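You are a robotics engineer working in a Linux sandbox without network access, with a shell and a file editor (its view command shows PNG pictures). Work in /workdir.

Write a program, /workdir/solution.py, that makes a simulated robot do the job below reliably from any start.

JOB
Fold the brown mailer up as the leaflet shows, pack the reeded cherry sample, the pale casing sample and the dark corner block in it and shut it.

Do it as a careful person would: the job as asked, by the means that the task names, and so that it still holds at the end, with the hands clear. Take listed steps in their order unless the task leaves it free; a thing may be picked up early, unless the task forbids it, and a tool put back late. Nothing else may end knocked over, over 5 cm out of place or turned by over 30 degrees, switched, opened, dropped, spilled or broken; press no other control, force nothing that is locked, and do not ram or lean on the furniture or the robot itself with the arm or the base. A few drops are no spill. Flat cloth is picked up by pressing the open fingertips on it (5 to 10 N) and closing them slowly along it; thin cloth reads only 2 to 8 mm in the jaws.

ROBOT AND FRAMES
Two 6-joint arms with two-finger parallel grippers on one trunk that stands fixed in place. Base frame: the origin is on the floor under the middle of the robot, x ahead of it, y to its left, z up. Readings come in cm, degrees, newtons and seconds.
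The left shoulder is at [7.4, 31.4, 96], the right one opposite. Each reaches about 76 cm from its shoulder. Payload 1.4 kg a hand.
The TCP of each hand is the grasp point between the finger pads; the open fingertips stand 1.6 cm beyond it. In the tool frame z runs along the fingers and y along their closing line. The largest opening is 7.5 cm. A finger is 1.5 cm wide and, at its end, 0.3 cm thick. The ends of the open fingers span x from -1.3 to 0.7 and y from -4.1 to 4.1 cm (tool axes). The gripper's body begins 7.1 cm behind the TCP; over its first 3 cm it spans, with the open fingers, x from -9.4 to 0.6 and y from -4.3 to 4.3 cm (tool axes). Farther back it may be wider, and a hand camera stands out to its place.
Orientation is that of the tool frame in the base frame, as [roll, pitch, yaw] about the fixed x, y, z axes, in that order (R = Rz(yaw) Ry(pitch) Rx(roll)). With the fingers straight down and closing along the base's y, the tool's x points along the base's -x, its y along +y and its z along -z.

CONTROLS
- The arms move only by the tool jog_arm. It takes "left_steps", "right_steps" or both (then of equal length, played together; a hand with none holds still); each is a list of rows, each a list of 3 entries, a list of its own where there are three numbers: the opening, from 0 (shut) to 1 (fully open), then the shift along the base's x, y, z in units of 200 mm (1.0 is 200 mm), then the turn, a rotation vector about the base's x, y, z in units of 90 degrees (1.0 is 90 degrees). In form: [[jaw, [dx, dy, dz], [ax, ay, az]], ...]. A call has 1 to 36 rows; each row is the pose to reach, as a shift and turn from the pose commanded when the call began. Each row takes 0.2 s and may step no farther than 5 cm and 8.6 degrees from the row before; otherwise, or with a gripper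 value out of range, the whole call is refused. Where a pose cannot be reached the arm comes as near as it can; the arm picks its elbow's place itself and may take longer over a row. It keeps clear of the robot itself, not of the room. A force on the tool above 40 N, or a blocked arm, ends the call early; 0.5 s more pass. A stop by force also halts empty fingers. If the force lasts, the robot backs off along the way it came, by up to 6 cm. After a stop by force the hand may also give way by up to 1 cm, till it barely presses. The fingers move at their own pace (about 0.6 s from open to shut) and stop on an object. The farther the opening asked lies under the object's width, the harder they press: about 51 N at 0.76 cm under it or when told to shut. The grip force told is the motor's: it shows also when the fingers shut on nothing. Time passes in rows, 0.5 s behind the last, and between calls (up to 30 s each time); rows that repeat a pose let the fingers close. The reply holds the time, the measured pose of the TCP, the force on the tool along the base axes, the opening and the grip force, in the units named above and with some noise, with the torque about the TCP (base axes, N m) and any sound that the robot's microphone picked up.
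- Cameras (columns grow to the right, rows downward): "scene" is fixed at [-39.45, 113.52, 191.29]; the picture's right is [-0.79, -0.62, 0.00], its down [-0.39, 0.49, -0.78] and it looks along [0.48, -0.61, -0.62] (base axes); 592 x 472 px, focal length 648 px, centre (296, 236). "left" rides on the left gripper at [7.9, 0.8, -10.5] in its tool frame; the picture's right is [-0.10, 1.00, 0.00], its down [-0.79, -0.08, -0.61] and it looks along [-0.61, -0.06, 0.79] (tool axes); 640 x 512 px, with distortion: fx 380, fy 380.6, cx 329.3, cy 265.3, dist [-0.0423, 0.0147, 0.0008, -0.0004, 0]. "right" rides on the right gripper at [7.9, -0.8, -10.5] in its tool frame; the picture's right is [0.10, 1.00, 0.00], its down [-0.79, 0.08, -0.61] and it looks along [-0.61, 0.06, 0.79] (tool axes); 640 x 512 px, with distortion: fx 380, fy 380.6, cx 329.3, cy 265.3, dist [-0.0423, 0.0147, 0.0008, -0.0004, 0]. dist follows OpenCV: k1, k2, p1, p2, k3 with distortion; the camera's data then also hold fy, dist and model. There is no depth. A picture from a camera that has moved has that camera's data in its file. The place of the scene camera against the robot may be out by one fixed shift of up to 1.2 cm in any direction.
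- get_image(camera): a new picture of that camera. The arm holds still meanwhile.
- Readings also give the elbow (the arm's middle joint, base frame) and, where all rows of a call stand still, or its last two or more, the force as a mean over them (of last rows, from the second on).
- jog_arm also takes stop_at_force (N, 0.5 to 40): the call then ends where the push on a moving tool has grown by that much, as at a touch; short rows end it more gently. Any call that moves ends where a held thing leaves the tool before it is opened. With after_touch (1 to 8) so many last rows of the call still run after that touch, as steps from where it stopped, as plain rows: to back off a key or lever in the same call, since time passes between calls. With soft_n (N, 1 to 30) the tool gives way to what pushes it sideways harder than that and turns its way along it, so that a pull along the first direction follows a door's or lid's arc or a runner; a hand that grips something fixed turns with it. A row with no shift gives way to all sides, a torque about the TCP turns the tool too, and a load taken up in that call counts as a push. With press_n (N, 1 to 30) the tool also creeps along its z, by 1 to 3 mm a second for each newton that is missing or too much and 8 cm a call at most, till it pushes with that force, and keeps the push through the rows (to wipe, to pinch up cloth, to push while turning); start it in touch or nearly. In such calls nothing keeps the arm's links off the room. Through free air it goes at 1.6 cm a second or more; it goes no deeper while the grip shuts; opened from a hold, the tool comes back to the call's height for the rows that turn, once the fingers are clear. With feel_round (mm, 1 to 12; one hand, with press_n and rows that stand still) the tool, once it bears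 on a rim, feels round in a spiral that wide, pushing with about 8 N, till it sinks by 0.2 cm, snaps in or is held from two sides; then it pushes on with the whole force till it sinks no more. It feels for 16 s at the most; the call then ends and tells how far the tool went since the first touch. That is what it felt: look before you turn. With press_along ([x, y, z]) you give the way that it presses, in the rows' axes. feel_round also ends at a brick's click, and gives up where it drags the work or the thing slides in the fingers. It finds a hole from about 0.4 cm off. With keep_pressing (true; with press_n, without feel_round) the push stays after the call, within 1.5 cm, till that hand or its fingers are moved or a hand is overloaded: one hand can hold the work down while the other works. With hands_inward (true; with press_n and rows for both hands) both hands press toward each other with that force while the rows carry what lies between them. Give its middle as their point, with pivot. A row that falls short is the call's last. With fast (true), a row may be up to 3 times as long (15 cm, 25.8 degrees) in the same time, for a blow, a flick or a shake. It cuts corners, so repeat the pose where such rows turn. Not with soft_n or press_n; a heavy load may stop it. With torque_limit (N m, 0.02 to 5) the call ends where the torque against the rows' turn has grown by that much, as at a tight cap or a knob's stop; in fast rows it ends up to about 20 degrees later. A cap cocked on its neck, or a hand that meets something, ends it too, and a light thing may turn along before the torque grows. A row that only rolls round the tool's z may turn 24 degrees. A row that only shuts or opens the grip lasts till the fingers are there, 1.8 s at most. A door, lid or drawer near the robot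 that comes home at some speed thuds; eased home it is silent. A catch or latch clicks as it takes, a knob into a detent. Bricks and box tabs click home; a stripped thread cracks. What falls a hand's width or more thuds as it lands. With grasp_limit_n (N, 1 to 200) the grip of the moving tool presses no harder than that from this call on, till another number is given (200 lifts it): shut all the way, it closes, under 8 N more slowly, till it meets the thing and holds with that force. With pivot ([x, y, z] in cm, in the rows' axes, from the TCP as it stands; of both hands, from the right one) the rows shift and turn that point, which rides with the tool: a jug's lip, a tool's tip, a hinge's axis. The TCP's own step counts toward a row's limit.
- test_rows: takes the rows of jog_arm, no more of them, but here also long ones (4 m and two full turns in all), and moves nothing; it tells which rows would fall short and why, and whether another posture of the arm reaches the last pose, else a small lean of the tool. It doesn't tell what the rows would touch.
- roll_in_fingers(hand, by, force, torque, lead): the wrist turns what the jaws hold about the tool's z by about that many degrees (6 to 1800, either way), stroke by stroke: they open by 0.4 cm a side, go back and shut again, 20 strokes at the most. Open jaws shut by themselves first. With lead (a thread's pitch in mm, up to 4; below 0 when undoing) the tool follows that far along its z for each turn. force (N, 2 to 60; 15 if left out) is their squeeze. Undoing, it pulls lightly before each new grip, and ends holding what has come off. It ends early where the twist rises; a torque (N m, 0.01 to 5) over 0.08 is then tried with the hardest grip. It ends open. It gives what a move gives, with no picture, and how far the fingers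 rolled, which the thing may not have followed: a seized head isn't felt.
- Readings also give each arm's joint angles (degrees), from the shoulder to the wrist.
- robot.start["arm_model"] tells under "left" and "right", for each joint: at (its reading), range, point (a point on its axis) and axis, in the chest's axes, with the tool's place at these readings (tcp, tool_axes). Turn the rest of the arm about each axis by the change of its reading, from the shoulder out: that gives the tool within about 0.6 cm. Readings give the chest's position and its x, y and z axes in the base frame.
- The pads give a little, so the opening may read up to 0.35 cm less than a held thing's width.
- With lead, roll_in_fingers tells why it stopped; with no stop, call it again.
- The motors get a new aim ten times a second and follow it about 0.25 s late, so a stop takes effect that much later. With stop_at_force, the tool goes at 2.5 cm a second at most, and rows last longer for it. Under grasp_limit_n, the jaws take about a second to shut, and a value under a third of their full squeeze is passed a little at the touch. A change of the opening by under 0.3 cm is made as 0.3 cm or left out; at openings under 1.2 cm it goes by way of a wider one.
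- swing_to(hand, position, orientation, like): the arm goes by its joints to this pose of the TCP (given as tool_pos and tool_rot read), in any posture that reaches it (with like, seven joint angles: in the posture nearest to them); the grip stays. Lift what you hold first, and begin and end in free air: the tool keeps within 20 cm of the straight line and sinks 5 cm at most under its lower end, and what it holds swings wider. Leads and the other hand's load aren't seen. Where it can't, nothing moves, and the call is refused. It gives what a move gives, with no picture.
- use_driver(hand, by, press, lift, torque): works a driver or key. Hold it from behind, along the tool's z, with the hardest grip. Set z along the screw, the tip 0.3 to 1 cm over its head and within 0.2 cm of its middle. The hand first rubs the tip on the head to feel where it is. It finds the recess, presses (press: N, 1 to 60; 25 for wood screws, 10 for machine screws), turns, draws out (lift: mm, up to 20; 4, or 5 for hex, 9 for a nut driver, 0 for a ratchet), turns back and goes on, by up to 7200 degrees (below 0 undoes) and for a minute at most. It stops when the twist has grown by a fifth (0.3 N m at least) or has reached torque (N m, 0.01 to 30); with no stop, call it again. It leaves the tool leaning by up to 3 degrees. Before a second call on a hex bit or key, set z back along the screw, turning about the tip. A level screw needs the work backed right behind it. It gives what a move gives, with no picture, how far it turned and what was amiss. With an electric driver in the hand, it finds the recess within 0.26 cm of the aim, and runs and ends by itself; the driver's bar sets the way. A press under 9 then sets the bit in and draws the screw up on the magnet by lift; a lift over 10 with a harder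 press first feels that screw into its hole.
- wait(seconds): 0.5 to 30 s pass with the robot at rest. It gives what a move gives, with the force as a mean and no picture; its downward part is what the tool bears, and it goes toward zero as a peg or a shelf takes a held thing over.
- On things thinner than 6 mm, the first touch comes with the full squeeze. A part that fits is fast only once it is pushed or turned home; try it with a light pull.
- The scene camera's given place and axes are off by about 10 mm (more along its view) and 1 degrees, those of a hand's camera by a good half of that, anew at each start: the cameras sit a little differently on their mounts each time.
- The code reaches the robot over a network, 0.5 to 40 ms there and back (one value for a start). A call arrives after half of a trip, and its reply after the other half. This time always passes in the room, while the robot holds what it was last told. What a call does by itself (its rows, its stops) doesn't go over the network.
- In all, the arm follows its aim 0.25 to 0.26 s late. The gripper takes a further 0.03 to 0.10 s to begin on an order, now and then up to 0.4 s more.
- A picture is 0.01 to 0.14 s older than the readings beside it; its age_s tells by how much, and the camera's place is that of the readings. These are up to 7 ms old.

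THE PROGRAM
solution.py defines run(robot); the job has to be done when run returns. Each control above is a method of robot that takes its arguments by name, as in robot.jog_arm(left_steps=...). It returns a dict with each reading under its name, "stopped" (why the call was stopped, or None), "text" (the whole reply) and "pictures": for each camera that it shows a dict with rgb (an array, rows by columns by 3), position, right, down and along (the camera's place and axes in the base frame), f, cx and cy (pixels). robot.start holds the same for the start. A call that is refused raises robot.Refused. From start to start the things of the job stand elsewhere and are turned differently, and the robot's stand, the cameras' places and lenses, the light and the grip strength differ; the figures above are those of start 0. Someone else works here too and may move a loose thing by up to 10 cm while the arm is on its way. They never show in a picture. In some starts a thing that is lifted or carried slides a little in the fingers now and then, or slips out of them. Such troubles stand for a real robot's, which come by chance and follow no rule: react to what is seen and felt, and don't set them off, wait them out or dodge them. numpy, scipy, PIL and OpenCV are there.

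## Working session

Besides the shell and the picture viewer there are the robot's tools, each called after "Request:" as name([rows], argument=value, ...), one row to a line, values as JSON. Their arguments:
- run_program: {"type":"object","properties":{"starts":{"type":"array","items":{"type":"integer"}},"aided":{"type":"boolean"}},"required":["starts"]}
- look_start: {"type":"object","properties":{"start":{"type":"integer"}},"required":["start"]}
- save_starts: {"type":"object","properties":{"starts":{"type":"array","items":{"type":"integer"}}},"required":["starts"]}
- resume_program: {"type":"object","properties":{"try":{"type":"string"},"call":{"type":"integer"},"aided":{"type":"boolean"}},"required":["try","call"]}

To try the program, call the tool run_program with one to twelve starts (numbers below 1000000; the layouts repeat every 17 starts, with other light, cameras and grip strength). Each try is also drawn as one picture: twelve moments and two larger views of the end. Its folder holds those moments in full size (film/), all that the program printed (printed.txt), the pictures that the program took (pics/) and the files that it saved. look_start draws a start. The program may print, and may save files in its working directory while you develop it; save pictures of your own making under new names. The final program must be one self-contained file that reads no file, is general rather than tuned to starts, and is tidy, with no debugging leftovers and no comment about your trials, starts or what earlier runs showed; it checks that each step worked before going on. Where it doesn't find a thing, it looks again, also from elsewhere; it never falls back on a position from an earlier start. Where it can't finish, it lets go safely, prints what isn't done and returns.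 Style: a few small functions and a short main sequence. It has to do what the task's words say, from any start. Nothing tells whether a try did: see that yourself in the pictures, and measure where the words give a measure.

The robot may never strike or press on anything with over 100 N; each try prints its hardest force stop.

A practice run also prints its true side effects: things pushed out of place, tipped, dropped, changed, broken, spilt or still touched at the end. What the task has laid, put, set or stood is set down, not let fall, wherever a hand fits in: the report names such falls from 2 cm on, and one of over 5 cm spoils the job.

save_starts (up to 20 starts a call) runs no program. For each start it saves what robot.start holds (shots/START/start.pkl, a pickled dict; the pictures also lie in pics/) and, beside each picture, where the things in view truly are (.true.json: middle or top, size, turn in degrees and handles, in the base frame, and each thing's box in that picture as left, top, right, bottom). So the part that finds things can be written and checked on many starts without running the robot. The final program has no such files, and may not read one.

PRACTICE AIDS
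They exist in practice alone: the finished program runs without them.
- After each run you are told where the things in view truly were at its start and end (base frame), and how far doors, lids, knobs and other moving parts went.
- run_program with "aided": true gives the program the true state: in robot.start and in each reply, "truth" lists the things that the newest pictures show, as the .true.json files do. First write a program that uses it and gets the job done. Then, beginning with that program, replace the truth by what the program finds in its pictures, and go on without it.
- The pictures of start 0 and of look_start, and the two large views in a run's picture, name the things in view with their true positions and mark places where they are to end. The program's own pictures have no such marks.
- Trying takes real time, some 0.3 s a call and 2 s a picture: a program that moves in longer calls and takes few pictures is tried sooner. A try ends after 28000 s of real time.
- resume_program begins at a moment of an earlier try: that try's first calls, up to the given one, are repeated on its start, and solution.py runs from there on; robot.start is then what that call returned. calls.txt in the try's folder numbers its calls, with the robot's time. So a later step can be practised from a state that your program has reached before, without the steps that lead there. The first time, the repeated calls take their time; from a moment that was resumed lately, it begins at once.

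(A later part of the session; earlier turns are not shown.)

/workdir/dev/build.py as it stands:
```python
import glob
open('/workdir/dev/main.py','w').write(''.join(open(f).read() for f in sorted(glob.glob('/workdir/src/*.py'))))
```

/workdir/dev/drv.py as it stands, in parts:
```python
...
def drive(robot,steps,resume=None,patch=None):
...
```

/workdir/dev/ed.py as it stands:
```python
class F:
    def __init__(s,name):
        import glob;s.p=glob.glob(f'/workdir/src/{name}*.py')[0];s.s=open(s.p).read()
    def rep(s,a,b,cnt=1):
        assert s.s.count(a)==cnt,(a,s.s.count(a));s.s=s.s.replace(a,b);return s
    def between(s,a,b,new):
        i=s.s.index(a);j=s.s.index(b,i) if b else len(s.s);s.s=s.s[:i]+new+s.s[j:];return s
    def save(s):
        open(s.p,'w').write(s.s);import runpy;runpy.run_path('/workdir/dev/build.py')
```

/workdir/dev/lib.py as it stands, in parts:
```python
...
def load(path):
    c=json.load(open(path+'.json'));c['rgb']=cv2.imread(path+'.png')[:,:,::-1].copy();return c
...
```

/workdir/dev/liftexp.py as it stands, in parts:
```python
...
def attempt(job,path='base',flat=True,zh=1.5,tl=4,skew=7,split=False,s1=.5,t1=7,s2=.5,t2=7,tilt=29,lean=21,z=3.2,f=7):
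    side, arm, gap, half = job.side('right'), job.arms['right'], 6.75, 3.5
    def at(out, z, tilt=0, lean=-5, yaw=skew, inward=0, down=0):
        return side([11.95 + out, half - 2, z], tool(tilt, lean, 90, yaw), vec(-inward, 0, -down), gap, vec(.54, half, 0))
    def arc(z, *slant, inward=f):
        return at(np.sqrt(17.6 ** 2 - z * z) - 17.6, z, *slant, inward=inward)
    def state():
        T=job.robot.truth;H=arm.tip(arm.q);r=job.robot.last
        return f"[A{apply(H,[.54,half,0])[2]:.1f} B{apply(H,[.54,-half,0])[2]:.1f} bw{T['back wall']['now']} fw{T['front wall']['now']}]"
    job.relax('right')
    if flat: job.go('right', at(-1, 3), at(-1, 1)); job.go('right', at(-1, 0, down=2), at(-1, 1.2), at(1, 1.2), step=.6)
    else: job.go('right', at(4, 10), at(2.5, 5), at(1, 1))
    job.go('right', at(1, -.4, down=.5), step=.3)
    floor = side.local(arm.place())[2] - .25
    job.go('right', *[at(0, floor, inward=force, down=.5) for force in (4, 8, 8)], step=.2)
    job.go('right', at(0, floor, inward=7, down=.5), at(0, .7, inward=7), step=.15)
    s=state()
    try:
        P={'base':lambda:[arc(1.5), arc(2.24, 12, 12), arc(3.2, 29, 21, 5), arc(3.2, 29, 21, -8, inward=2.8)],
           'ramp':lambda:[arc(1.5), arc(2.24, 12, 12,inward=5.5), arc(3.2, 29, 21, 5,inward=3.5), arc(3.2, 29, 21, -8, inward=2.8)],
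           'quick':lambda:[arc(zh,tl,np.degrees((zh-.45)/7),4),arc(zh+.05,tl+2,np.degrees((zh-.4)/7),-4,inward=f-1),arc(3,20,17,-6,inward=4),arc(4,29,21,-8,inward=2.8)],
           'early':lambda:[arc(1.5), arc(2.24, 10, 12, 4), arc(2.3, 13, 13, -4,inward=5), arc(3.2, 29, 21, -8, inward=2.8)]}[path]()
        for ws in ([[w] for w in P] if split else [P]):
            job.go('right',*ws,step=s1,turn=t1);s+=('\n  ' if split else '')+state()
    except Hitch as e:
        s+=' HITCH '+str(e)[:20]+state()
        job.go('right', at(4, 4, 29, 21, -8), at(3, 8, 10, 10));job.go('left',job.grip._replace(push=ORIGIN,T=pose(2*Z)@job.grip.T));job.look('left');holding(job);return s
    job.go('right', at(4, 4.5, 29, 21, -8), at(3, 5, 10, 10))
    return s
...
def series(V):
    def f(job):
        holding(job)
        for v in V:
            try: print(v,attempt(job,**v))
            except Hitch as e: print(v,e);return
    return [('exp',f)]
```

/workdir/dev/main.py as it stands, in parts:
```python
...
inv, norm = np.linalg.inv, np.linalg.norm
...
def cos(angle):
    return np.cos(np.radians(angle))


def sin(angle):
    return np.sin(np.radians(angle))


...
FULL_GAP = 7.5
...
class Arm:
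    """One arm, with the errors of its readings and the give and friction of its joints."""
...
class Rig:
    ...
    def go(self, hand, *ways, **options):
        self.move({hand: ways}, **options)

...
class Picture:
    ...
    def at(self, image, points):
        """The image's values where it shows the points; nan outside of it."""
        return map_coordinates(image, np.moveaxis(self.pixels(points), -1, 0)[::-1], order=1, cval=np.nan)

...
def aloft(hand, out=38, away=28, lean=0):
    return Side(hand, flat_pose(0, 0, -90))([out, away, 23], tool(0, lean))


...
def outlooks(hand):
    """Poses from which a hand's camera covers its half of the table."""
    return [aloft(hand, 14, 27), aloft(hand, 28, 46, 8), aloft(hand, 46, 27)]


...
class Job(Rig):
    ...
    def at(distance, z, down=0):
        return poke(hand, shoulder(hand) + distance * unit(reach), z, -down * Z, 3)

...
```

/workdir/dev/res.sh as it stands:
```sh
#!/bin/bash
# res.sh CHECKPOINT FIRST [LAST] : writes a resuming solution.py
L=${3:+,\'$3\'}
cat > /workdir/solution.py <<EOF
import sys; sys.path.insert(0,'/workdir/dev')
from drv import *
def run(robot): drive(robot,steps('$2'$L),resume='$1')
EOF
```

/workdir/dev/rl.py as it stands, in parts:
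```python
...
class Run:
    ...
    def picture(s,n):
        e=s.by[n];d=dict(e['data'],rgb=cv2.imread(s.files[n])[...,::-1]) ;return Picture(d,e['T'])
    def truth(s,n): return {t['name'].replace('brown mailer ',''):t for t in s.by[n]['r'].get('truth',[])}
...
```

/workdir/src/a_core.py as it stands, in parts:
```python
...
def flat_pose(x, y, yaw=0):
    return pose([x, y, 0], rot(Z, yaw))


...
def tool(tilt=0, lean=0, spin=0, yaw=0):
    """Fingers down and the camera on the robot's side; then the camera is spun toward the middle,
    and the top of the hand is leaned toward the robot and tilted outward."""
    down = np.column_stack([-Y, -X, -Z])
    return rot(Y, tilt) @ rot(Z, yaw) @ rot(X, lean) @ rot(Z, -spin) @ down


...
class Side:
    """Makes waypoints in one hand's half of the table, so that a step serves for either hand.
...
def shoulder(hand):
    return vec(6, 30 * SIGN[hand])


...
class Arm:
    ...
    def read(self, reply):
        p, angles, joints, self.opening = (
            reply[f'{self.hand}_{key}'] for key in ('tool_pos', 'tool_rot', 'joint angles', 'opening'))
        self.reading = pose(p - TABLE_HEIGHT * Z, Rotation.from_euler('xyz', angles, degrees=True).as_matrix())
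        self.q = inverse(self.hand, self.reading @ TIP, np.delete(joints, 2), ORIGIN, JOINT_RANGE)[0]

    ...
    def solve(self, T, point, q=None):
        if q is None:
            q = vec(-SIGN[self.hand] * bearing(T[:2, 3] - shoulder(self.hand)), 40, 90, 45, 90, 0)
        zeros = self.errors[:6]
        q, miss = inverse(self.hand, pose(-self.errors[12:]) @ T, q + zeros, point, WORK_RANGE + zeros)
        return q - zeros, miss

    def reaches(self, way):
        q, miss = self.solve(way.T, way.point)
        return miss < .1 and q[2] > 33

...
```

Request:
resume_program(try="113_start41", call=138, aided=true)

```text
start 41: the program ran to its end; ended at 405 s after 102 calls; force stops 0; side effects: sample box back is still touched; picture: runs/116_start41/film.png
truly, at the start (base frame, cm): brown mailer middle [33.4, -26.9, 74.1], turned 76.0 degrees; reeded cherry sample middle [41.4, 9.1, 74.9], turned 55.0 degrees; brown mailer inside top [33.0, -26.8, 74.3], turned 76.0 degrees; pale casing sample middle [40.8, 23.7, 74.9], turned -86.0 degrees; dark corner block middle [49.0, -46.8, 74.9], turned -77.0 degrees; brown mailer back wall middle [24.9, -24.8, 74.1], turned to -0.0 degrees (shut 90.0, open 0.0); brown mailer left back ear middle [22.1, -36.5, 74.1], turned to 0.0 degrees (shut 90.0, open 0.0); brown mailer left outer wall middle [30.3, -39.5, 74.1], turned to -0.0 degrees (shut 90.0, open 0.0); brown mailer lid middle [16.5, -22.7, 74.1], turned to -0.0 degrees (shut 90.0, open 0.0); brown mailer front wall middle [41.9, -29.0, 74.1], turned to 0.0 degrees (shut 90.0, open 0.0); brown mailer left lid wing middle [13.8, -33.4, 74.1], turned to 0.0 degrees (shut 90.0, open 0.0); brown mailer left wall top middle [29.4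, -42.9, 74.1], turned to 0.0 degrees (shut 90.0, open 0.0); brown mailer right back ear middle [27.9, -13.2, 74.1], turned to 0.0 degrees (shut 90.0, open 0.0); brown mailer right outer wall middle [36.6, -14.3, 74.1], turned to -0.0 degrees (shut 90.0, open 0.0); brown mailer left front ear middle [38.9, -40.6, 74.1], turned to -0.0 degrees (shut 90.0, open 0.0); brown mailer left inner wall middle [28.6, -46.2, 74.1], turned to 0.0 degrees (shut 90.0, open 0.0)
truly, at the end (base frame, cm): brown mailer middle [39.8, -8.7, 74.2], turned -2.0 degrees; brown mailer inside top [39.8, -8.3, 74.3], turned -2.0 degrees; dark corner block middle [50.5, -50.2, 74.9], turned -99.0 degrees; brown mailer back wall middle [40.1, 0.2, 74.1], turned to 0.0 degrees (shut 90.0, open 0.0); brown mailer lid middle [40.4, 8.8, 74.1], turned to 0.0 degrees (shut 90.0, open 0.0); brown mailer front wall middle [39.5, -17.4, 74.2], turned to 1.0 degrees (shut 90.0, open 0.0); brown mailer right back ear middle [52.1, -0.4, 74.2], turned to 0.4 degrees (shut 90.0, open 0.0); brown mailer left back ear middle [28.1, 0.4, 74.2], turned to 0.2 degrees (shut 90.0, open 0.0); brown mailer right lid wing middle [51.4, 8.5, 74.2], turned to 0.2 degrees (shut 90.0, open 0.0); brown mailer left lid wing middle [29.4, 9.2, 74.2], turned to 0.2 degrees (shut 90.0, open 0.0); brown mailer left front ear middle [27.6, -16.9, 74.2], turned to 0.0 degrees (shut 90.0, open 0.0); brown mailer tuck flap middle [40.7, 17.1, 74.2], turned to -0.0 degrees (shut 90.0, open 0.0); brown mailer right outer wall middle [52.8, -9.1, 74.2], turned to 0.5 degrees (shut 90.0, open 0.0); brown mailer right front ear middle [51.5, -17.7, 74.2], turned to 0.0 degrees (shut 90.0, open 0.0); brown mailer left outer wall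 middle [26.8, -8.2, 74.2], turned to 0.5 degrees (shut 90.0, open 0.0); brown mailer right wall top middle [56.3, -9.2, 74.2], turned to -0.1 degrees (shut 90.0, open 0.0)
truly, parts that move: brown mailer back wall turns from 90 (shut) to 0 (open) degrees: -0 at the start, -0 to 4 on the way, 0 at the end; brown mailer left back ear turns from 90 (shut) to 0 (open) degrees: 0 at the start, 0 to 0.2 on the way, 0.2 at the end; brown mailer left outer wall turns from 90 (shut) to 0 (open) degrees: -0 at the start, -0 to 0.5 on the way, 0.5 at the end; brown mailer lid turns from 90 (shut) to 0 (open) degrees: -0 at the start, -0 to 0.1 on the way, 0 at the end; brown mailer front wall turns from 90 (shut) to 0 (open) degrees: 0 at the start, -0.1 to 1.3 on the way, 1 at the end; brown mailer left lid wing turns from 90 (shut) to 0 (open) degrees: 0 at the start, 0 to 0.2 on the way, 0.2 at the end; brown mailer left wall top turns from 90 (shut) to 0 (open) degrees: 0 at the start, -0.1 to 0 on the way, -0.1 at the end; brown mailer right back ear turns from 90 (shut) to 0 (open) degrees: 0 at the start, 0 to 0.4 on the way, 0.4 at the end
{'path': 'quick', 'split': True} [A0.7 B1.4 bw1.4 fw0.4]
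  [A1.4 B0.3 bw3.4 fw1.1]
  [A1.4 B0.4 bw0.3 fw1.2]
  [A2.3 B0.6 bw1.1 fw1.2]
  [A2.5 B0.8 bw1.6 fw1.2]
{'path': 'quick'} [A0.6 B1.2 bw1.1 fw0.1][A2.5 B0.8 bw1.6 fw1.3]
{'path': 'quick', 'zh': 1.1} [A0.7 B1.4 bw1.4 fw0.3][A2.6 B0.8 bw1.7 fw0.8]
{'path': 'quick', 'zh': 1.1} [A0.6 B1.3 bw1.0 fw0.1][A2.6 B0.8 bw1.7 fw0.8]
{'path': 'quick', 'zh': 1.1, 'tl': 0} [A0.7 B1.4 bw1.3 fw0.4][A2.6 B0.8 bw2.3 fw1.0]
{'path': 'quick', 'zh': 1.1, 'tl': 8} [A0.7 B1.4 bw1.5 fw0.3][A4.2 B2.5 bw0.0 fw0.4]
{'path': 'quick', 'zh': 1.1, 'f': 9} [A0.8 B1.4 bw1.7 fw0.3][A2.6 B0.9 bw1.8 fw1.0]
{'path': 'quick', 'zh': 0.9} [A0.8 B1.4 bw1.9 fw0.3][A2.6 B0.8 bw0.9 fw0.6]
{'path': 'quick', 'zh': 0.9, 'tl': 0} [A0.8 B1.4 bw1.9 fw0.4][A2.7 B0.9 bw3.0 fw0.7]
{'path': 'quick', 'zh': 2} [A0.8 B1.5 bw1.7 fw0.5][A4.2 B2.6 bw0.0 fw1.0]
{'path': 'quick', 'flat': False} [A0.8 B1.4 bw1.8 fw0.3][A4.2 B2.6 bw0.0 fw1.1]
{'path': 'quick', 'flat': False} [A0.8 B1.4 bw1.8 fw0.3][A2.6 B0.8 bw0.8 fw1.0]
{'path': 'quick', 'flat': False, 'zh': 1.1} [A0.8 B1.4 bw2.0 fw0.3][A4.2 B2.5 bw0.0 fw0.9]
{'path': 'quick', 'flat': False, 'zh': 1.1} [A0.7 B1.4 bw1.6 fw0.9][A2.7 B0.9 bw4.0 fw1.0]
exp 240; real 244 sim 406
```

```bash
cd /workdir && python - <<'EOF'
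s=open('/workdir/dev/liftexp.py').read()
s=s.replace("""           'early':""","""           'high':lambda:[arc(1.5), arc(2.24, 8, 10), arc(3.1, 12, 20, 4), arc(3.2, 14, 21, -4, inward=5), arc(3.4, 29, 21, -8, inward=2.8)],
           'plain':lambda:[arc(1.5), arc(3.1), arc(3.2, 12, 20, 4), arc(3.2, 14, 21, -4, inward=5), arc(3.4, 29, 21, -8, inward=2.8)],
           'early':""")
s=s.replace("    s=state()\n","    s=''\n")
open('/workdir/dev/liftexp.py','w').write(s)
EOF
cat > solution.py <<'EOF'
import sys; sys.path.insert(0,'/workdir/dev')
from liftexp import *
H=lambda **k:dict(path='high',**k);P=lambda **k:dict(path='plain',**k)
V=[P(),P(),P(s1=1),P(split=True),P(flat=False),P(flat=False),P(flat=False),H(),H(flat=False),H(flat=False),H(flat=False),H(flat=False),P(f=9),P(f=9,s1=1),P(f=9,flat=False)]
def run(robot): drive(robot,series(V),resume='113_start41/make_room')
EOF
```

```text
(no output)
```

Request:
resume_program(try="113_start41", call=138, aided=true)

```text
start 41: the program ran to its end; ended at 424 s after 106 calls; force stops 0; side effects: sample box back is still touched; picture: runs/117_start41/film.png
truly, at the start (base frame, cm): brown mailer middle [33.4, -26.9, 74.1], turned 76.0 degrees; reeded cherry sample middle [41.4, 9.1, 74.9], turned 55.0 degrees; brown mailer inside top [33.0, -26.8, 74.3], turned 76.0 degrees; pale casing sample middle [40.8, 23.7, 74.9], turned -86.0 degrees; dark corner block middle [49.0, -46.8, 74.9], turned -77.0 degrees; brown mailer back wall middle [24.9, -24.8, 74.1], turned to -0.0 degrees (shut 90.0, open 0.0); brown mailer left back ear middle [22.1, -36.5, 74.1], turned to 0.0 degrees (shut 90.0, open 0.0); brown mailer left outer wall middle [30.3, -39.5, 74.1], turned to -0.0 degrees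 (shut 90.0, open 0.0); brown mailer lid middle [16.5, -22.7, 74.1], turned to -0.0 degrees (shut 90.0, open 0.0); brown mailer front wall middle [41.9, -29.0, 74.1], turned to 0.0 degrees (shut 90.0, open 0.0); brown mailer left lid wing middle [13.8, -33.4, 74.1], turned to 0.0 degrees (shut 90.0, open 0.0); brown mailer left wall top middle [29.4, -42.9, 74.1], turned to 0.0 degrees (shut 90.0, open 0.0); brown mailer right back ear middle [27.9, -13.2, 74.1], turned to 0.0 degrees (shut 90.0, open 0.0); brown mailer right outer wall middle [36.6, -14.3, 74.1], turned to -0.0 degrees (shut 90.0, open 0.0); brown mailer left front ear middle [38.9, -40.6, 74.1], turned to -0.0 degrees (shut 90.0, open 0.0); brown mailer left inner wall middle [28.6, -46.2, 74.1], turned to 0.0 degrees (shut 90.0, open 0.0)
truly, at the end (base frame, cm): brown mailer middle [39.9, -8.8, 74.2], turned -1.0 degrees; brown mailer inside top [39.9, -8.4, 74.3], turned -1.0 degrees; dark corner block middle [50.5, -50.2, 74.9], turned -99.0 degrees; brown mailer back wall middle [40.0, 0.0, 74.1], turned to -0.0 degrees (shut 90.0, open 0.0); brown mailer lid middle [40.1, 8.6, 74.2], turned to 0.1 degrees (shut 90.0, open 0.0); brown mailer front wall middle [39.8, -17.6, 74.2], turned to 1.0 degrees (shut 90.0, open 0.0); brown mailer right back ear middle [52.0, -0.3, 74.2], turned to 0.3 degrees (shut 90.0, open 0.0); brown mailer left back ear middle [28.0, 0.0, 74.2], turned to 0.2 degrees (shut 90.0, open 0.0); brown mailer right lid wing middle [51.1, 8.6, 74.2], turned to 0.1 degrees (shut 90.0, open 0.0); brown mailer left lid wing middle [29.1, 8.8, 74.2], turned to 0.2 degrees (shut 90.0, open 0.0); brown mailer left front ear middle [27.8, -17.3, 74.2], turned to 0.0 degrees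 (shut 90.0, open 0.0); brown mailer tuck flap middle [40.2, 16.9, 74.2], turned to -0.0 degrees (shut 90.0, open 0.0); brown mailer right outer wall middle [52.9, -8.9, 74.2], turned to 0.5 degrees (shut 90.0, open 0.0); brown mailer left outer wall middle [26.9, -8.7, 74.2], turned to 0.5 degrees (shut 90.0, open 0.0); brown mailer right front ear middle [51.8, -17.6, 74.2], turned to 0.0 degrees (shut 90.0, open 0.0); brown mailer right wall top middle [56.4, -9.0, 74.2], turned to -0.1 degrees (shut 90.0, open 0.0)
truly, parts that move: brown mailer back wall turns from 90 (shut) to 0 (open) degrees: -0 at the start, -0 to 9.1 on the way, -0 at the end; brown mailer left back ear turns from 90 (shut) to 0 (open) degrees: 0 at the start, 0 to 0.2 on the way, 0.2 at the end; brown mailer left outer wall turns from 90 (shut) to 0 (open) degrees: -0 at the start, -0 to 1 on the way, 0.5 at the end; brown mailer lid turns from 90 (shut) to 0 (open) degrees: -0 at the start, -0 to 0.1 on the way, 0.1 at the end; brown mailer front wall turns from 90 (shut) to 0 (open) degrees: 0 at the start, -0.1 to 3.9 on the way, 1 at the end; brown mailer left lid wing turns from 90 (shut) to 0 (open) degrees: 0 at the start, 0 to 0.2 on the way, 0.2 at the end; brown mailer left wall top turns from 90 (shut) to 0 (open) degrees: 0 at the start, -0.1 to 0 on the way, -0.1 at the end; brown mailer right back ear turns from 90 (shut) to 0 (open) degrees: 0 at the start, 0 to 0.3 on the way, 0.3 at the end
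{'path': 'plain'} [A3.7 B2.0 bw0.1 fw0.6]
{'path': 'plain'} [A3.6 B1.9 bw0.2 fw0.6]
{'path': 'plain', 's1': 1} [A3.6 B2.0 bw0.2 fw0.6]
{'path': 'plain', 'split': True} 
  [A1.5 B2.1 bw3.5 fw1.4]
  [A3.0 B3.6 bw8.0 fw3.1]
  [A4.1 B1.6 bw0.2 fw0.6]
  [A4.0 B1.6 bw0.2 fw0.6]
  [A3.6 B2.0 bw0.2 fw0.6]
{'path': 'plain', 'flat': False} [A2.8 B0.9 bw9.0 fw3.5]
{'path': 'plain', 'flat': False} [A2.7 B0.9 bw8.6 fw3.5]
{'path': 'plain', 'flat': False} [A2.7 B0.9 bw8.9 fw3.4]
{'path': 'high'} [A3.5 B1.8 bw0.1 fw1.0]
{'path': 'high', 'flat': False} [A2.8 B0.9 bw9.0 fw3.4]
{'path': 'high', 'flat': False} [A2.7 B0.9 bw8.6 fw3.3]
{'path': 'high', 'flat': False} [A2.7 B0.9 bw8.8 fw3.3]
{'path': 'high', 'flat': False} [A2.8 B0.9 bw8.9 fw3.4]
{'path': 'plain', 'f': 9} [A3.5 B1.9 bw0.2 fw0.5]
{'path': 'plain', 'f': 9, 's1': 1} [A3.6 B2.0 bw0.2 fw0.4]
{'path': 'plain', 'f': 9, 'flat': False} [A2.8 B1.0 bw9.1 fw3.9]
exp 244; real 298 sim 424
```

```bash
cd /workdir && cat > tmp/e1.py <<'EOF'
import sys; sys.path.insert(0,'dev')
from ed import F
f=F('d')
f.rep("""    job.go('right', arc(1.5), arc(2.24, 12, 12), arc(3.2, 29, 21, 5), arc(3.2, 29, 21, -8, inward=2.8), step=.5)
""","""    job.go('right', arc(1.5), arc(2.24, 8, 10), arc(3.1, 12, 20, 4), arc(3.2, 14, 21, -4, inward=5),
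           arc(3.4, 29, 21, -8, inward=2.8), step=.5)
""")
f.rep("(12, 7, 3, 7)","(7, 7, 12, 7)")
f.save()
EOF
python tmp/e1.py; grep -v "^ " runs/113_start40/log.txt | sed -n '/#39[0-9]/,$p' | cut -c1-150 | head -30; python dev/rl.py 4 .5 113:40 392-424
```

```text
#391 t726 see right ('lid',) [55. 54.] 
#393 t730 samples ['dark [ 30.8 -59.3] e[ 0.2 -0.5] -0']
#398 t738 pick_up dark corner block None
#400 t740 samples []
#402 t743 samples []
#404 t745 samples []
#406 t747 samples []
#408 t749 samples []
#410 t751 samples []
#412 t753 samples []
#414 t755 samples []
#416 t757 samples []
#418 t760 samples []
#420 t762 samples []
#422 t764 samples []
#424 t766 samples []
#424 t766 Traceback (most recent call last):
main.Trouble: the dark corner block was not found

14
```

View /workdir/tmp/m.png

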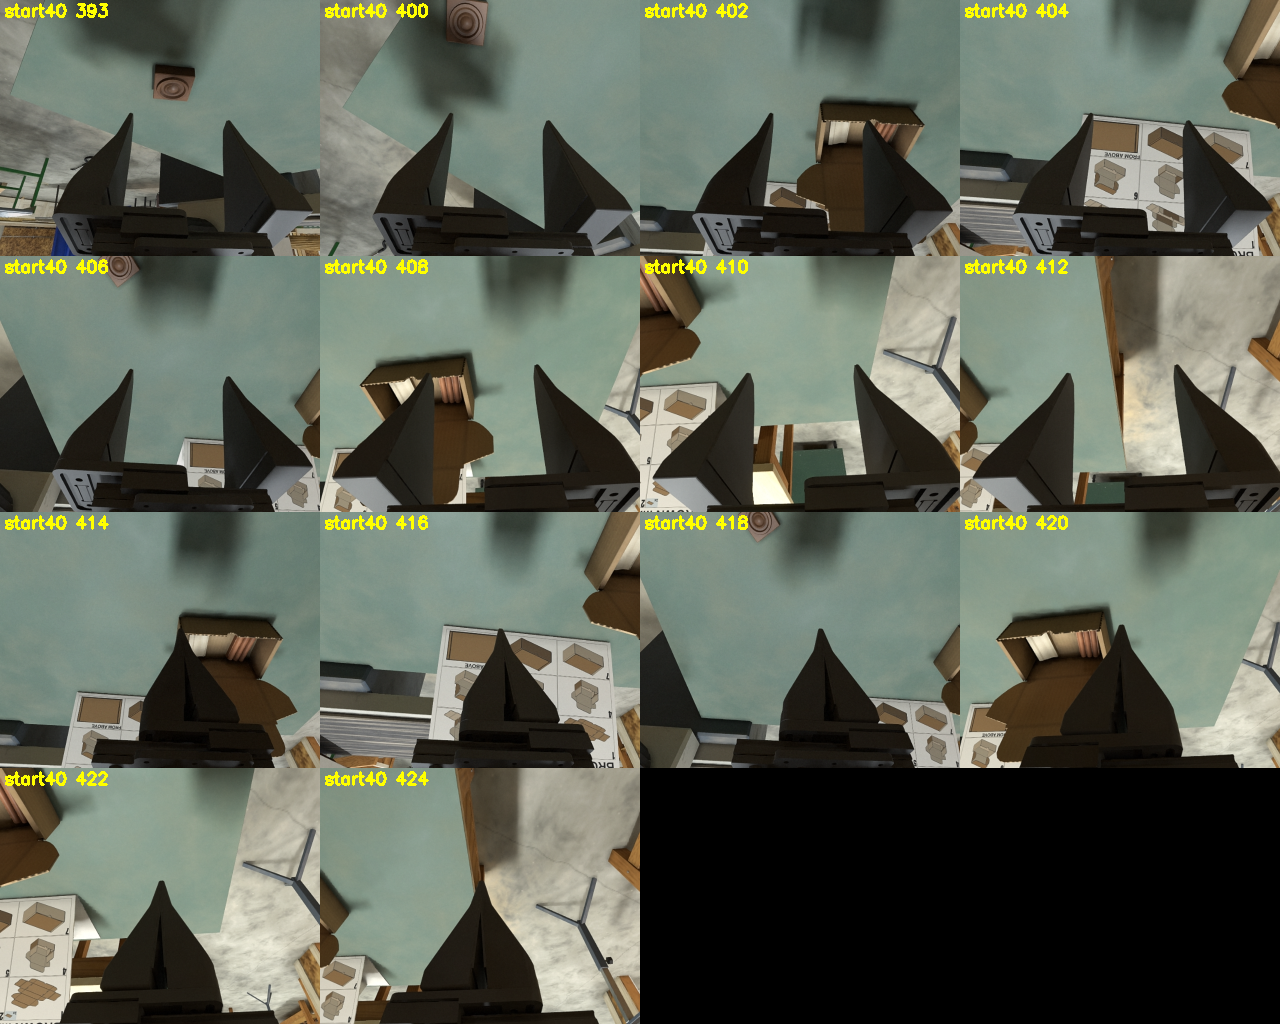

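```bash
cd /workdir && cat > dev/cover.py <<'EOF'
from rl import *
R=Run('113:40');start=pickle.load(open('/workdir/shots/16/start.pkl','rb'));arm=Arm('right',start)
def clear(n):
    p=R.picture(n)
    _, labels = cv2.connectedComponents(cv2.erode((p.light < .3).astype(np.uint8), np.ones((5, 5))))
    c=cv2.dilate((np.isin(labels, labels[-1]) & (labels > 0)).astype(np.uint8), np.ones((11, 11))) == 0
    return p,c.astype(float)
P={FULL_GAP:clear(406),0:clear(418)}
cells=np.stack(np.broadcast_arrays(np.arange(16,72,2)[:,None],np.arange(8,-72,-2),1),-1).astype(float)
ring=np.array([[4.6*cos(a),4.6*sin(a),0] for a in range(0,360,45)]+[[0,0,0]])
def cover(way,gap):
    p,c=P[gap];p.T=way.T@arm.mount
    return np.nan_to_num(p.at(c,cells[:,:,None]+ring)).min(2)>.5
def show(ways):
    n=sum((cover(w,FULL_GAP)|cover(w,0)).astype(int) for w in ways)
    print('reach',[arm.reaches(w) for w in ways],[arm.solve(w.T,w.point)[0].round().tolist() for w in ways])
    for x,row,c in list(zip(cells[:,0,0],n,cells))[::-1]: print('%2d'%x,''.join(' ' if norm(q[:2]-shoulder('right'))>67 else str(v) if v else '.' for v,q in zip(row,c)))
if __name__=='__main__':
    h='right';S=Side(h,flat_pose(0,0,-90))
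    A=outlooks(h)
    B=A+[S([50,24,23],tool(0,0,-80)),S([22,27,23],tool(0,0,80))]
    import io,contextlib
    outs=[]
    for W in (A,B):
        b=io.StringIO()
        with contextlib.redirect_stdout(b): show(W)
        outs.append(b.getvalue().splitlines())
    print(outs[1][0])
    for a,b in zip(*[o[1:] for o in outs]): print(a,'|',b)
EOF
python dev/cover.py
```

```text
reach [np.True_, np.True_, np.True_, np.False_, np.True_] [[32.0, 6.0, 97.0, 77.0, 90.0, 32.0], [3.0, 32.0, 61.0, 79.0, 90.0, 3.0], [-32.0, 6.0, 97.0, 77.0, 90.0, -32.0], [-38.0, -5.0, 109.0, 77.0, 92.0, -114.0], [10.0, -11.0, 113.0, 78.0, 90.0, 90.0]]
70           3122222233333333333            | 70           4232222233333334444           
68        3333312222223333333333332         | 68        4444423222223333344444443        
66      33333332222222333333333333222       | 66      44444443333222333344444444332      
64    233333333322222233333333333222111     | 64    344444444433332233444444444332111    
62  .112333333332122222333333333312211111   | 62  1223444444443233332444444444422211111  
60 ...123333333332222223333333333221111111  | 60 111234444444443333344444444444221111111 
58 ....223333333332222233333333322211111111 | 58 .111334444444443334455444444422211111111
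56 .....22333333333222223333333322111111111 | 56 .111133444444444344445544444322111111112
54 1....22333333333322223333333222111111111 | 54 1.11133444444444544445555444222111111222
52 11...12233333333332223333333221111111111 | 52 1211123344444445554445555553221111122211
50 111...1223333333333222333333221111111111 | 50 1221112334444455555444555544221112222111
48 111...1223333333333222322221111111111111 | 48 1221112334444555555444544332221222222111
46 1111..1122333222222211222221111111111111 | 46 1222112233445444444433443332233222222111
44 11111.1111122222222221222211111111111111 | 44 1222212222234444444443433323333222222111
42 111111.111122222222222122211111111111111 | 42 1122221222234444444444333433333222222111
40 1111111111112222222222222111111111111111 | 40 1111112222223444444443344333333222222111
38 1111111111111222222222222111111111111111 | 38 1111111122222444444444444333333222222111
36 1111111111111222222222222111111111111111 | 36 1111111122222444444444444333333222222111
34 1111111111111122222222221111111111111111 | 34 1111111122222344444444443333333222222211
32 1111111111111122222222221111111111111111 | 32 1111111122222244444444443333333222222211
30 111111111111111222222221111111111111111. | 30 111111122222223444444443333333322222221.
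28 111111111111111122222221111111111111111. | 28 111111122222223344444443333333322222221.
26 11111111111111111111111111111111........ | 26 1111111222222223333333333333333211111111
24 .11111...........11111.................. | 24 .11111.111111112233333222222221111111111
22 ........................................ | 22 .......111111112222222222222221111111111
20 ........................................ | 20 ......1111111112222222222222221111111111
18 ........................................ | 18 ......1111111111222222222222221111111111
16 ........................................ | 16 ...111111111111.111112222222221111111111
```

```bash
cd /workdir && sed -i 's/B=A+\[.*/B=A+[S([24,26,23],tool(0,0,80)),S([6,24,23],tool(0,0,55))]/' dev/cover.py && python dev/cover.py | sed -n '1p;18,40p' | cut -c1-250; sed -i 's/B=A+\[.*/B=A+[S([24,26,23],tool(0,0,80)),S([34,25,23],tool(0,0,-80))]/' dev/cover.py && python dev/cover.py | sed -n '1p;18,40p' | cut -c1-250
```

```text
reach [np.True_, np.True_, np.True_, np.True_, np.True_] [[32.0, 6.0, 97.0, 77.0, 90.0, 32.0], [3.0, 32.0, 61.0, 79.0, 90.0, 3.0], [-32.0, 6.0, 97.0, 77.0, 90.0, -32.0], [5.0, -14.0, 115.0, 79.0, 90.0, 85.0], [45.0, 4.0, 99.0, 77.0, 90.0, 100.0]]
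38 1111111111111222222222222111111111111111 | 38 2222222222222344444444444333333333333322
36 1111111111111222222222222111111111111111 | 36 1222222222222344444444444333333333333322
34 1111111111111122222222221111111111111111 | 34 1122222222222244444444443333333333333332
32 1111111111111122222222221111111111111111 | 32 1112222222222234444444443333333333333332
30 111111111111111222222221111111111111111. | 30 1111222222222224444444433333333333333331
28 111111111111111122222221111111111111111. | 28 1111122222222223444444433333333333333331
26 11111111111111111111111111111111........ | 26 1111122222222223333333333333333322111222
24 .11111...........11111.................. | 24 .111111111111111233333222222222222222222
22 ........................................ | 22 .......111111111222222222222222222222222
20 ........................................ | 20 ........11111111222222222222222222222222
18 ........................................ | 18 .........1111111122222222222222222222222
16 ........................................ | 16 ..........111111122222222222222222222111
reach [np.True_, np.True_, np.True_, np.True_, np.True_] [[32.0, 6.0, 97.0, 77.0, 90.0, 32.0], [3.0, 32.0, 61.0, 79.0, 90.0, 3.0], [-32.0, 6.0, 97.0, 77.0, 90.0, -32.0], [5.0, -14.0, 115.0, 79.0, 90.0, 85.0], [1.0, -16.0, 117.0, 79.0, 90.0, -79.0]]
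38 1111111111111222222222222111111111111111 | 38 2222222222222344444444433222222222222211
36 1111111111111222222222222111111111111111 | 36 2222222222222344444444433222222222222211
34 1111111111111122222222221111111111111111 | 34 2222222222222244444444432222222222222221
32 1111111111111122222222221111111111111111 | 32 2222222222222234444444432222222222222221
30 111111111111111222222221111111111111111. | 30 222222222222222444444442222222222222222.
28 111111111111111122222221111111111111111. | 28 222222222222222344444442222222222222222.
26 11111111111111111111111111111111........ | 26 2222222222222223333333222222222211...111
24 .11111...........11111.................. | 24 1222221111111111233333111111111111111111
22 ........................................ | 22 1111111111111111222222111111111111111111
20 ........................................ | 20 1111111111111111222222111111111111111111
18 ........................................ | 18 1111111111111111122222111111111111111111
16 ........................................ | 16 111.........1111122222111111111111111111
```

```bash
cd /workdir && cat > tmp/e1.py <<'EOF'
import sys; sys.path.insert(0,'dev')
from ed import F
f=F('c')
f.rep("""def aloft(hand, out=38, away=28, lean=0):
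    return Side(hand, flat_pose(0, 0, -90))([out, away, 23], tool(0, lean))
""","""def aloft(hand, out=38, away=28, lean=0, spin=0):
    return Side(hand, flat_pose(0, 0, -90))([out, away, 23], tool(0, lean, spin))
""")
f.rep("""    views = [(hand, way._replace(gap=gap)) for gap in (FULL_GAP, 0) for hand in hands for way in outlooks(hand)]
""","""    views = [(hand, way._replace(gap=gap)) for gap in (FULL_GAP, 0) for hand in hands
             for way in (*outlooks(hand), aloft(hand, 24, 26, spin=80), aloft(hand, 34, 25, spin=-80))]
""")
f.save()
EOF
python tmp/e1.py; dev/res.sh 113_start40/fold_left_side pack_samples pack_samples
```

```text
(no output)
```

Request:
resume_program(try="113_start40", call=338, aided=true)

```text
start 40: the program ran to its end; ended at 861 s after 124 calls; force stops 0; side effects: none; picture: runs/118_start40/film.png
truly, at the start (base frame, cm): brown mailer middle [34.3, -20.4, 74.1], turned -116.0 degrees; reeded cherry sample middle [32.5, 3.9, 74.9], turned -111.0 degrees; brown mailer inside top [34.7, -20.5, 74.3], turned -116.0 degrees; pale casing sample middle [48.5, 20.6, 74.9], turned -34.0 degrees; dark corner block middle [30.6, -58.8, 74.9], turned -51.0 degrees; brown mailer left front ear middle [31.7, -5.8, 74.1], turned to -0.0 degrees (shut 90.0, open 0.0); brown mailer front wall middle [26.4, -16.6, 74.1], turned to 0.0 degrees (shut 90.0, open 0.0); brown mailer left outer wall middle [40.0, -8.6, 74.1], turned to -0.0 degrees (shut 90.0, open 0.0); brown mailer left wall top middle [41.5, -5.5, 74.1], turned to 0.0 degrees (shut 90.0, open 0.0); brown mailer right outer wall middle [28.7, -32.1, 74.1], turned to -0.0 degrees (shut 90.0, open 0.0); brown mailer left inner wall middle [43.0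, -2.4, 74.1], turned to 0.0 degrees (shut 90.0, open 0.0); brown mailer right wall top middle [27.2, -35.2, 74.1], turned to 0.0 degrees (shut 90.0, open 0.0); brown mailer right inner wall middle [25.7, -38.3, 74.1], turned to 0.0 degrees (shut 90.0, open 0.0); brown mailer right front ear middle [21.3, -27.4, 74.1], turned to -0.0 degrees (shut 90.0, open 0.0); brown mailer right back ear middle [37.0, -34.9, 74.1], turned to 0.0 degrees (shut 90.0, open 0.0); brown mailer left back ear middle [47.3, -13.3, 74.1], turned to 0.0 degrees (shut 90.0, open 0.0)
truly, at the end (base frame, cm): brown mailer middle [43.0, -0.1, 74.1], turned -88.0 degrees; reeded cherry sample middle [43.5, 4.7, 75.2], turned -93.0 degrees; brown mailer inside top [43.4, -0.1, 74.3], turned -88.0 degrees; pale casing sample middle [43.6, -4.8, 75.2], turned -89.0 degrees; dark corner block middle [43.3, -0.3, 75.2], turned 91.0 degrees; brown mailer right lid wing middle [49.3, -10.9, 86.0], turned to 0.2 degrees (shut 90.0, open 0.0); brown mailer right wall top middle [43.4, -9.6, 80.4], turned to 90.8 degrees (shut 90.0, open 0.0); brown mailer left wall top middle [42.7, 9.4, 80.5], turned to 88.6 degrees (shut 90.0, open 0.0); brown mailer right outer wall middle [43.4, -9.9, 77.3], turned to 89.6 degrees (shut 90.0, open 0.0); brown mailer left outer wall middle [42.7, 9.8, 77.3], turned to 89.6 degrees (shut 90.0, open 0.0); brown mailer right inner wall middle [43.3, -9.2, 77.3], turned to 88.7 degrees (shut 90.0, open 0.0); brown mailer tuck flap middle [49.2, 0.1, 94.2], turned to 0.2 degrees (shut 90.0, open 0.0); brown mailer front wall middle [37.4, -0.3, 77.3], turned to 89.4 degrees (shut 90.0, open 0.0)
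truly, parts that move: brown mailer left front ear turns from 90 (shut) to 0 (open) degrees: -0 at the start, -1.3 to 146.3 on the way, 89.5 at the end; brown mailer front wall turns from 90 (shut) to 0 (open) degrees: 0 at the start, -1.4 to 90.3 on the way, 89.4 at the end; brown mailer left outer wall turns from 90 (shut) to 0 (open) degrees: -0 at the start, -0.3 to 90.4 on the way, 89.6 at the end; brown mailer left wall top turns from 90 (shut) to 0 (open) degrees: 0 at the start, -0.2 to 145.1 on the way, 88.6 at the end; brown mailer right outer wall turns from 90 (shut) to 0 (open) degrees: -0 at the start, -0 to 90.4 on the way, 89.6 at the end; brown mailer left inner wall turns from 90 (shut) to 0 (open) degrees: 0 at the start, 0 to 108 on the way, 90.8 at the end; brown mailer right wall top turns from 90 (shut) to 0 (open) degrees: 0 at the start, -0.3 to 148 on the way, 90.8 at the end; brown mailer right inner wall turns from 90 (shut) to 0 (open) degrees: 0 at the start, 0 to 105.1 on the way, 88.7 at the end
pack_samples 462; real 213 sim 860
```

```bash
cd /workdir; cat > dev/margins.py <<'EOF'
from rl import *
import re
for key in sys.argv[1:]:
    R=Run(key);txt=open(R.d+'/log.txt').read()
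    steps={m[1]:int(m[0]) for m in re.findall(r'#(\d+) t\d+ STEP (\w+)',txt)}
    if 'close_box' not in steps: continue
    def now(n,k):
        for m in range(n,0,-1):
            t=R.truth(m).get(k) if m in R.by else None
            if t: return t['now']
    tops=[[round(now(steps[s],h+' wall top')) for s in (f'fold_{h}_side','pack_samples','close_box')] for h in ('right','left')]
    ears=[round(now(n,f'{h} {w} ear')) for h in('right','left') for w in ('back','front') for n in [int(x) for x in re.findall(r'#(\d+) t\d+ scan %s %s ear'%(h,w),txt)]]
    seen=[int(x) for x in re.findall(r'scan \w+ \w+ ear (-?\d+)',txt)]
    tp=[int(x) for x in re.findall(r'scan \w+ top (-?\d+)',txt)];ou=[int(x) for x in re.findall(r'scan \w+ outer (-?\d+)',txt)]
    wg=[(int(a),round(now(int(n),h+' lid wing'))) for n,h,a in re.findall(r'#(\d+) t\d+ scan (\w+) wing (-?\d+)',txt)]
    print(key[4:],'tops',tops,'ears',ears,seen,'top',tp,'outer',ou,'wings',wg,'shut',txt.count('done crease_tuck'))
EOF
python dev/margins.py 112:27 112:28 112:32 112:34 112:36 112:39 113:{35,37,38,42,43,46,47,48,49,50} | tr -d ','; cat dev/lidstat.py dev/entry.py | head -40
```

```text
27 tops [[85 86 86] [88 90 90]] ears [82 83 82 86] [84 82 82 82] top [90 86] outer [48 46] wings [(86 87) (86 89)] shut 1
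28 tops [[88 90 90] [86 90 90]] ears [85 84 82 87] [86 82 80 84] top [90 84] outer [48 48] wings [(92 91) (86 90)] shut 1
32 tops [[89 91 91] [84 84 84]] ears [84 85 83 87] [84 82 82 82] top [88 84] outer [48 46] wings [(92 93) (82 89)] shut 1
34 tops [[87 89 90] [87 92 92]] ears [85 82 83 88] [86 80 82 82] top [90 86] outer [48 46] wings [(92 93) (84 88)] shut 1
36 tops [[87 90 91] [87 91 91]] ears [87 85 81 85] [88 84 80 80] top [90 84] outer [48 46] wings [(98 94) (80 89)] shut 1
39 tops [[88 89 89] [87 89 89]] ears [84 86 85 86] [84 82 84 84] top [90 88] outer [48 46] wings [(90 92) (86 89)] shut 1
35 tops [[87 90 90] [87 88 89]] ears [84 84 82 88] [84 82 82 84] top [88 84] outer [48 46] wings [(88 89) (86 90)] shut 1
37 tops [[87 89 90] [87 90 90]] ears [84 85 83 85] [84 84 82 80] top [90 86] outer [48 46] wings [(86 88) (86 88)] shut 1
38 tops [[87 88 88] [88 89 90]] ears [84 86 82 86] [84 82 82 80] top [90 84] outer [48 46] wings [(88 90) (78 84)] shut 1
42 tops [[85 86 86] [86 89 89]] ears [84 83 87 86] [86 80 86 82] top [90 90] outer [48 46] wings [(90 92) (90 94)] shut 1
43 tops [[87 88 89] [89 91 91]] ears [86 85 86 86] [86 82 86 82] top [90 88] outer [48 46] wings [(90 91) (86 89)] shut 1
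46 tops [[87 90 90] [88 91 92]] ears [87 85 81 88] [88 82 80 84] top [88 86] outer [48 46] wings [(90 91) (88 92)] shut 1
47 tops [[84 86 86] [87 91 92]] ears [85 84 82 86] [86 82 82 82] top [88 86] outer [48 46] wings [(90 91) (84 89)] shut 1
48 tops [[90 90 90] [88 90 90]] ears [85 85 82 86] [86 84 80 82] top [90 86] outer [48 46] wings [(90 91) (86 90)] shut 1
49 tops [[85 85 85] [87 90 91]] ears [81 84 85 85] [82 84 84 80] top [90 86] outer [48 46] wings [(90 90) (84 88)] shut 1
50 tops [[86 91 91] [83 84 84]] ears [84 82 85 86] [84 80 84 82] top [88 84] outer [48 46] wings [(88 90) (90 94)] shut 1
from rl import *
for key in sys.argv[1:]:
    R=Run(key);m={};last={}
    for e in R.log:
        for k,v in R.truth(e['n']).items():
            if 'now' in v: m[k]=max(m.get(k,0),v['now']);last[k]=v['now']
    txt=open(R.d+'/log.txt').read()
    print(key,'lifts failed',txt.count('lift_edge False'),'tuck max %.0f'%m['tuck flap'],'wing max %.0f %.0f'%(m['left lid wing'],m['right lid wing']),'lid',last['lid'])
from rl import *
import re
for key in sys.argv[1:]:
    R=Run(key);txt=open(R.d+'/log.txt').read();n0=int(re.search(r'#(\d+) t\d+ done crease_tuck True',txt).group(1));out=[]
    for e in R.log:
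        t=R.truth(e['n'])
        if e['n']>n0 and 'lid' in t and 'tuck flap' in t and t['tuck flap']['now']>80: out.append('%.0f/%.0f'%(t['lid']['now'],t['tuck flap']['now']))
        if 'lid' in t and t['lid']['now']>76: break
    print(key,' '.join(out))
```

```bash
cd /workdir && python dev/build.py && wc -l dev/main.py && cat dev/sol_drive.py
```

```text
1649 dev/main.py
import sys; sys.path.insert(0,'/workdir/dev')
from drv import *
def run(robot): drive(robot,steps())
```

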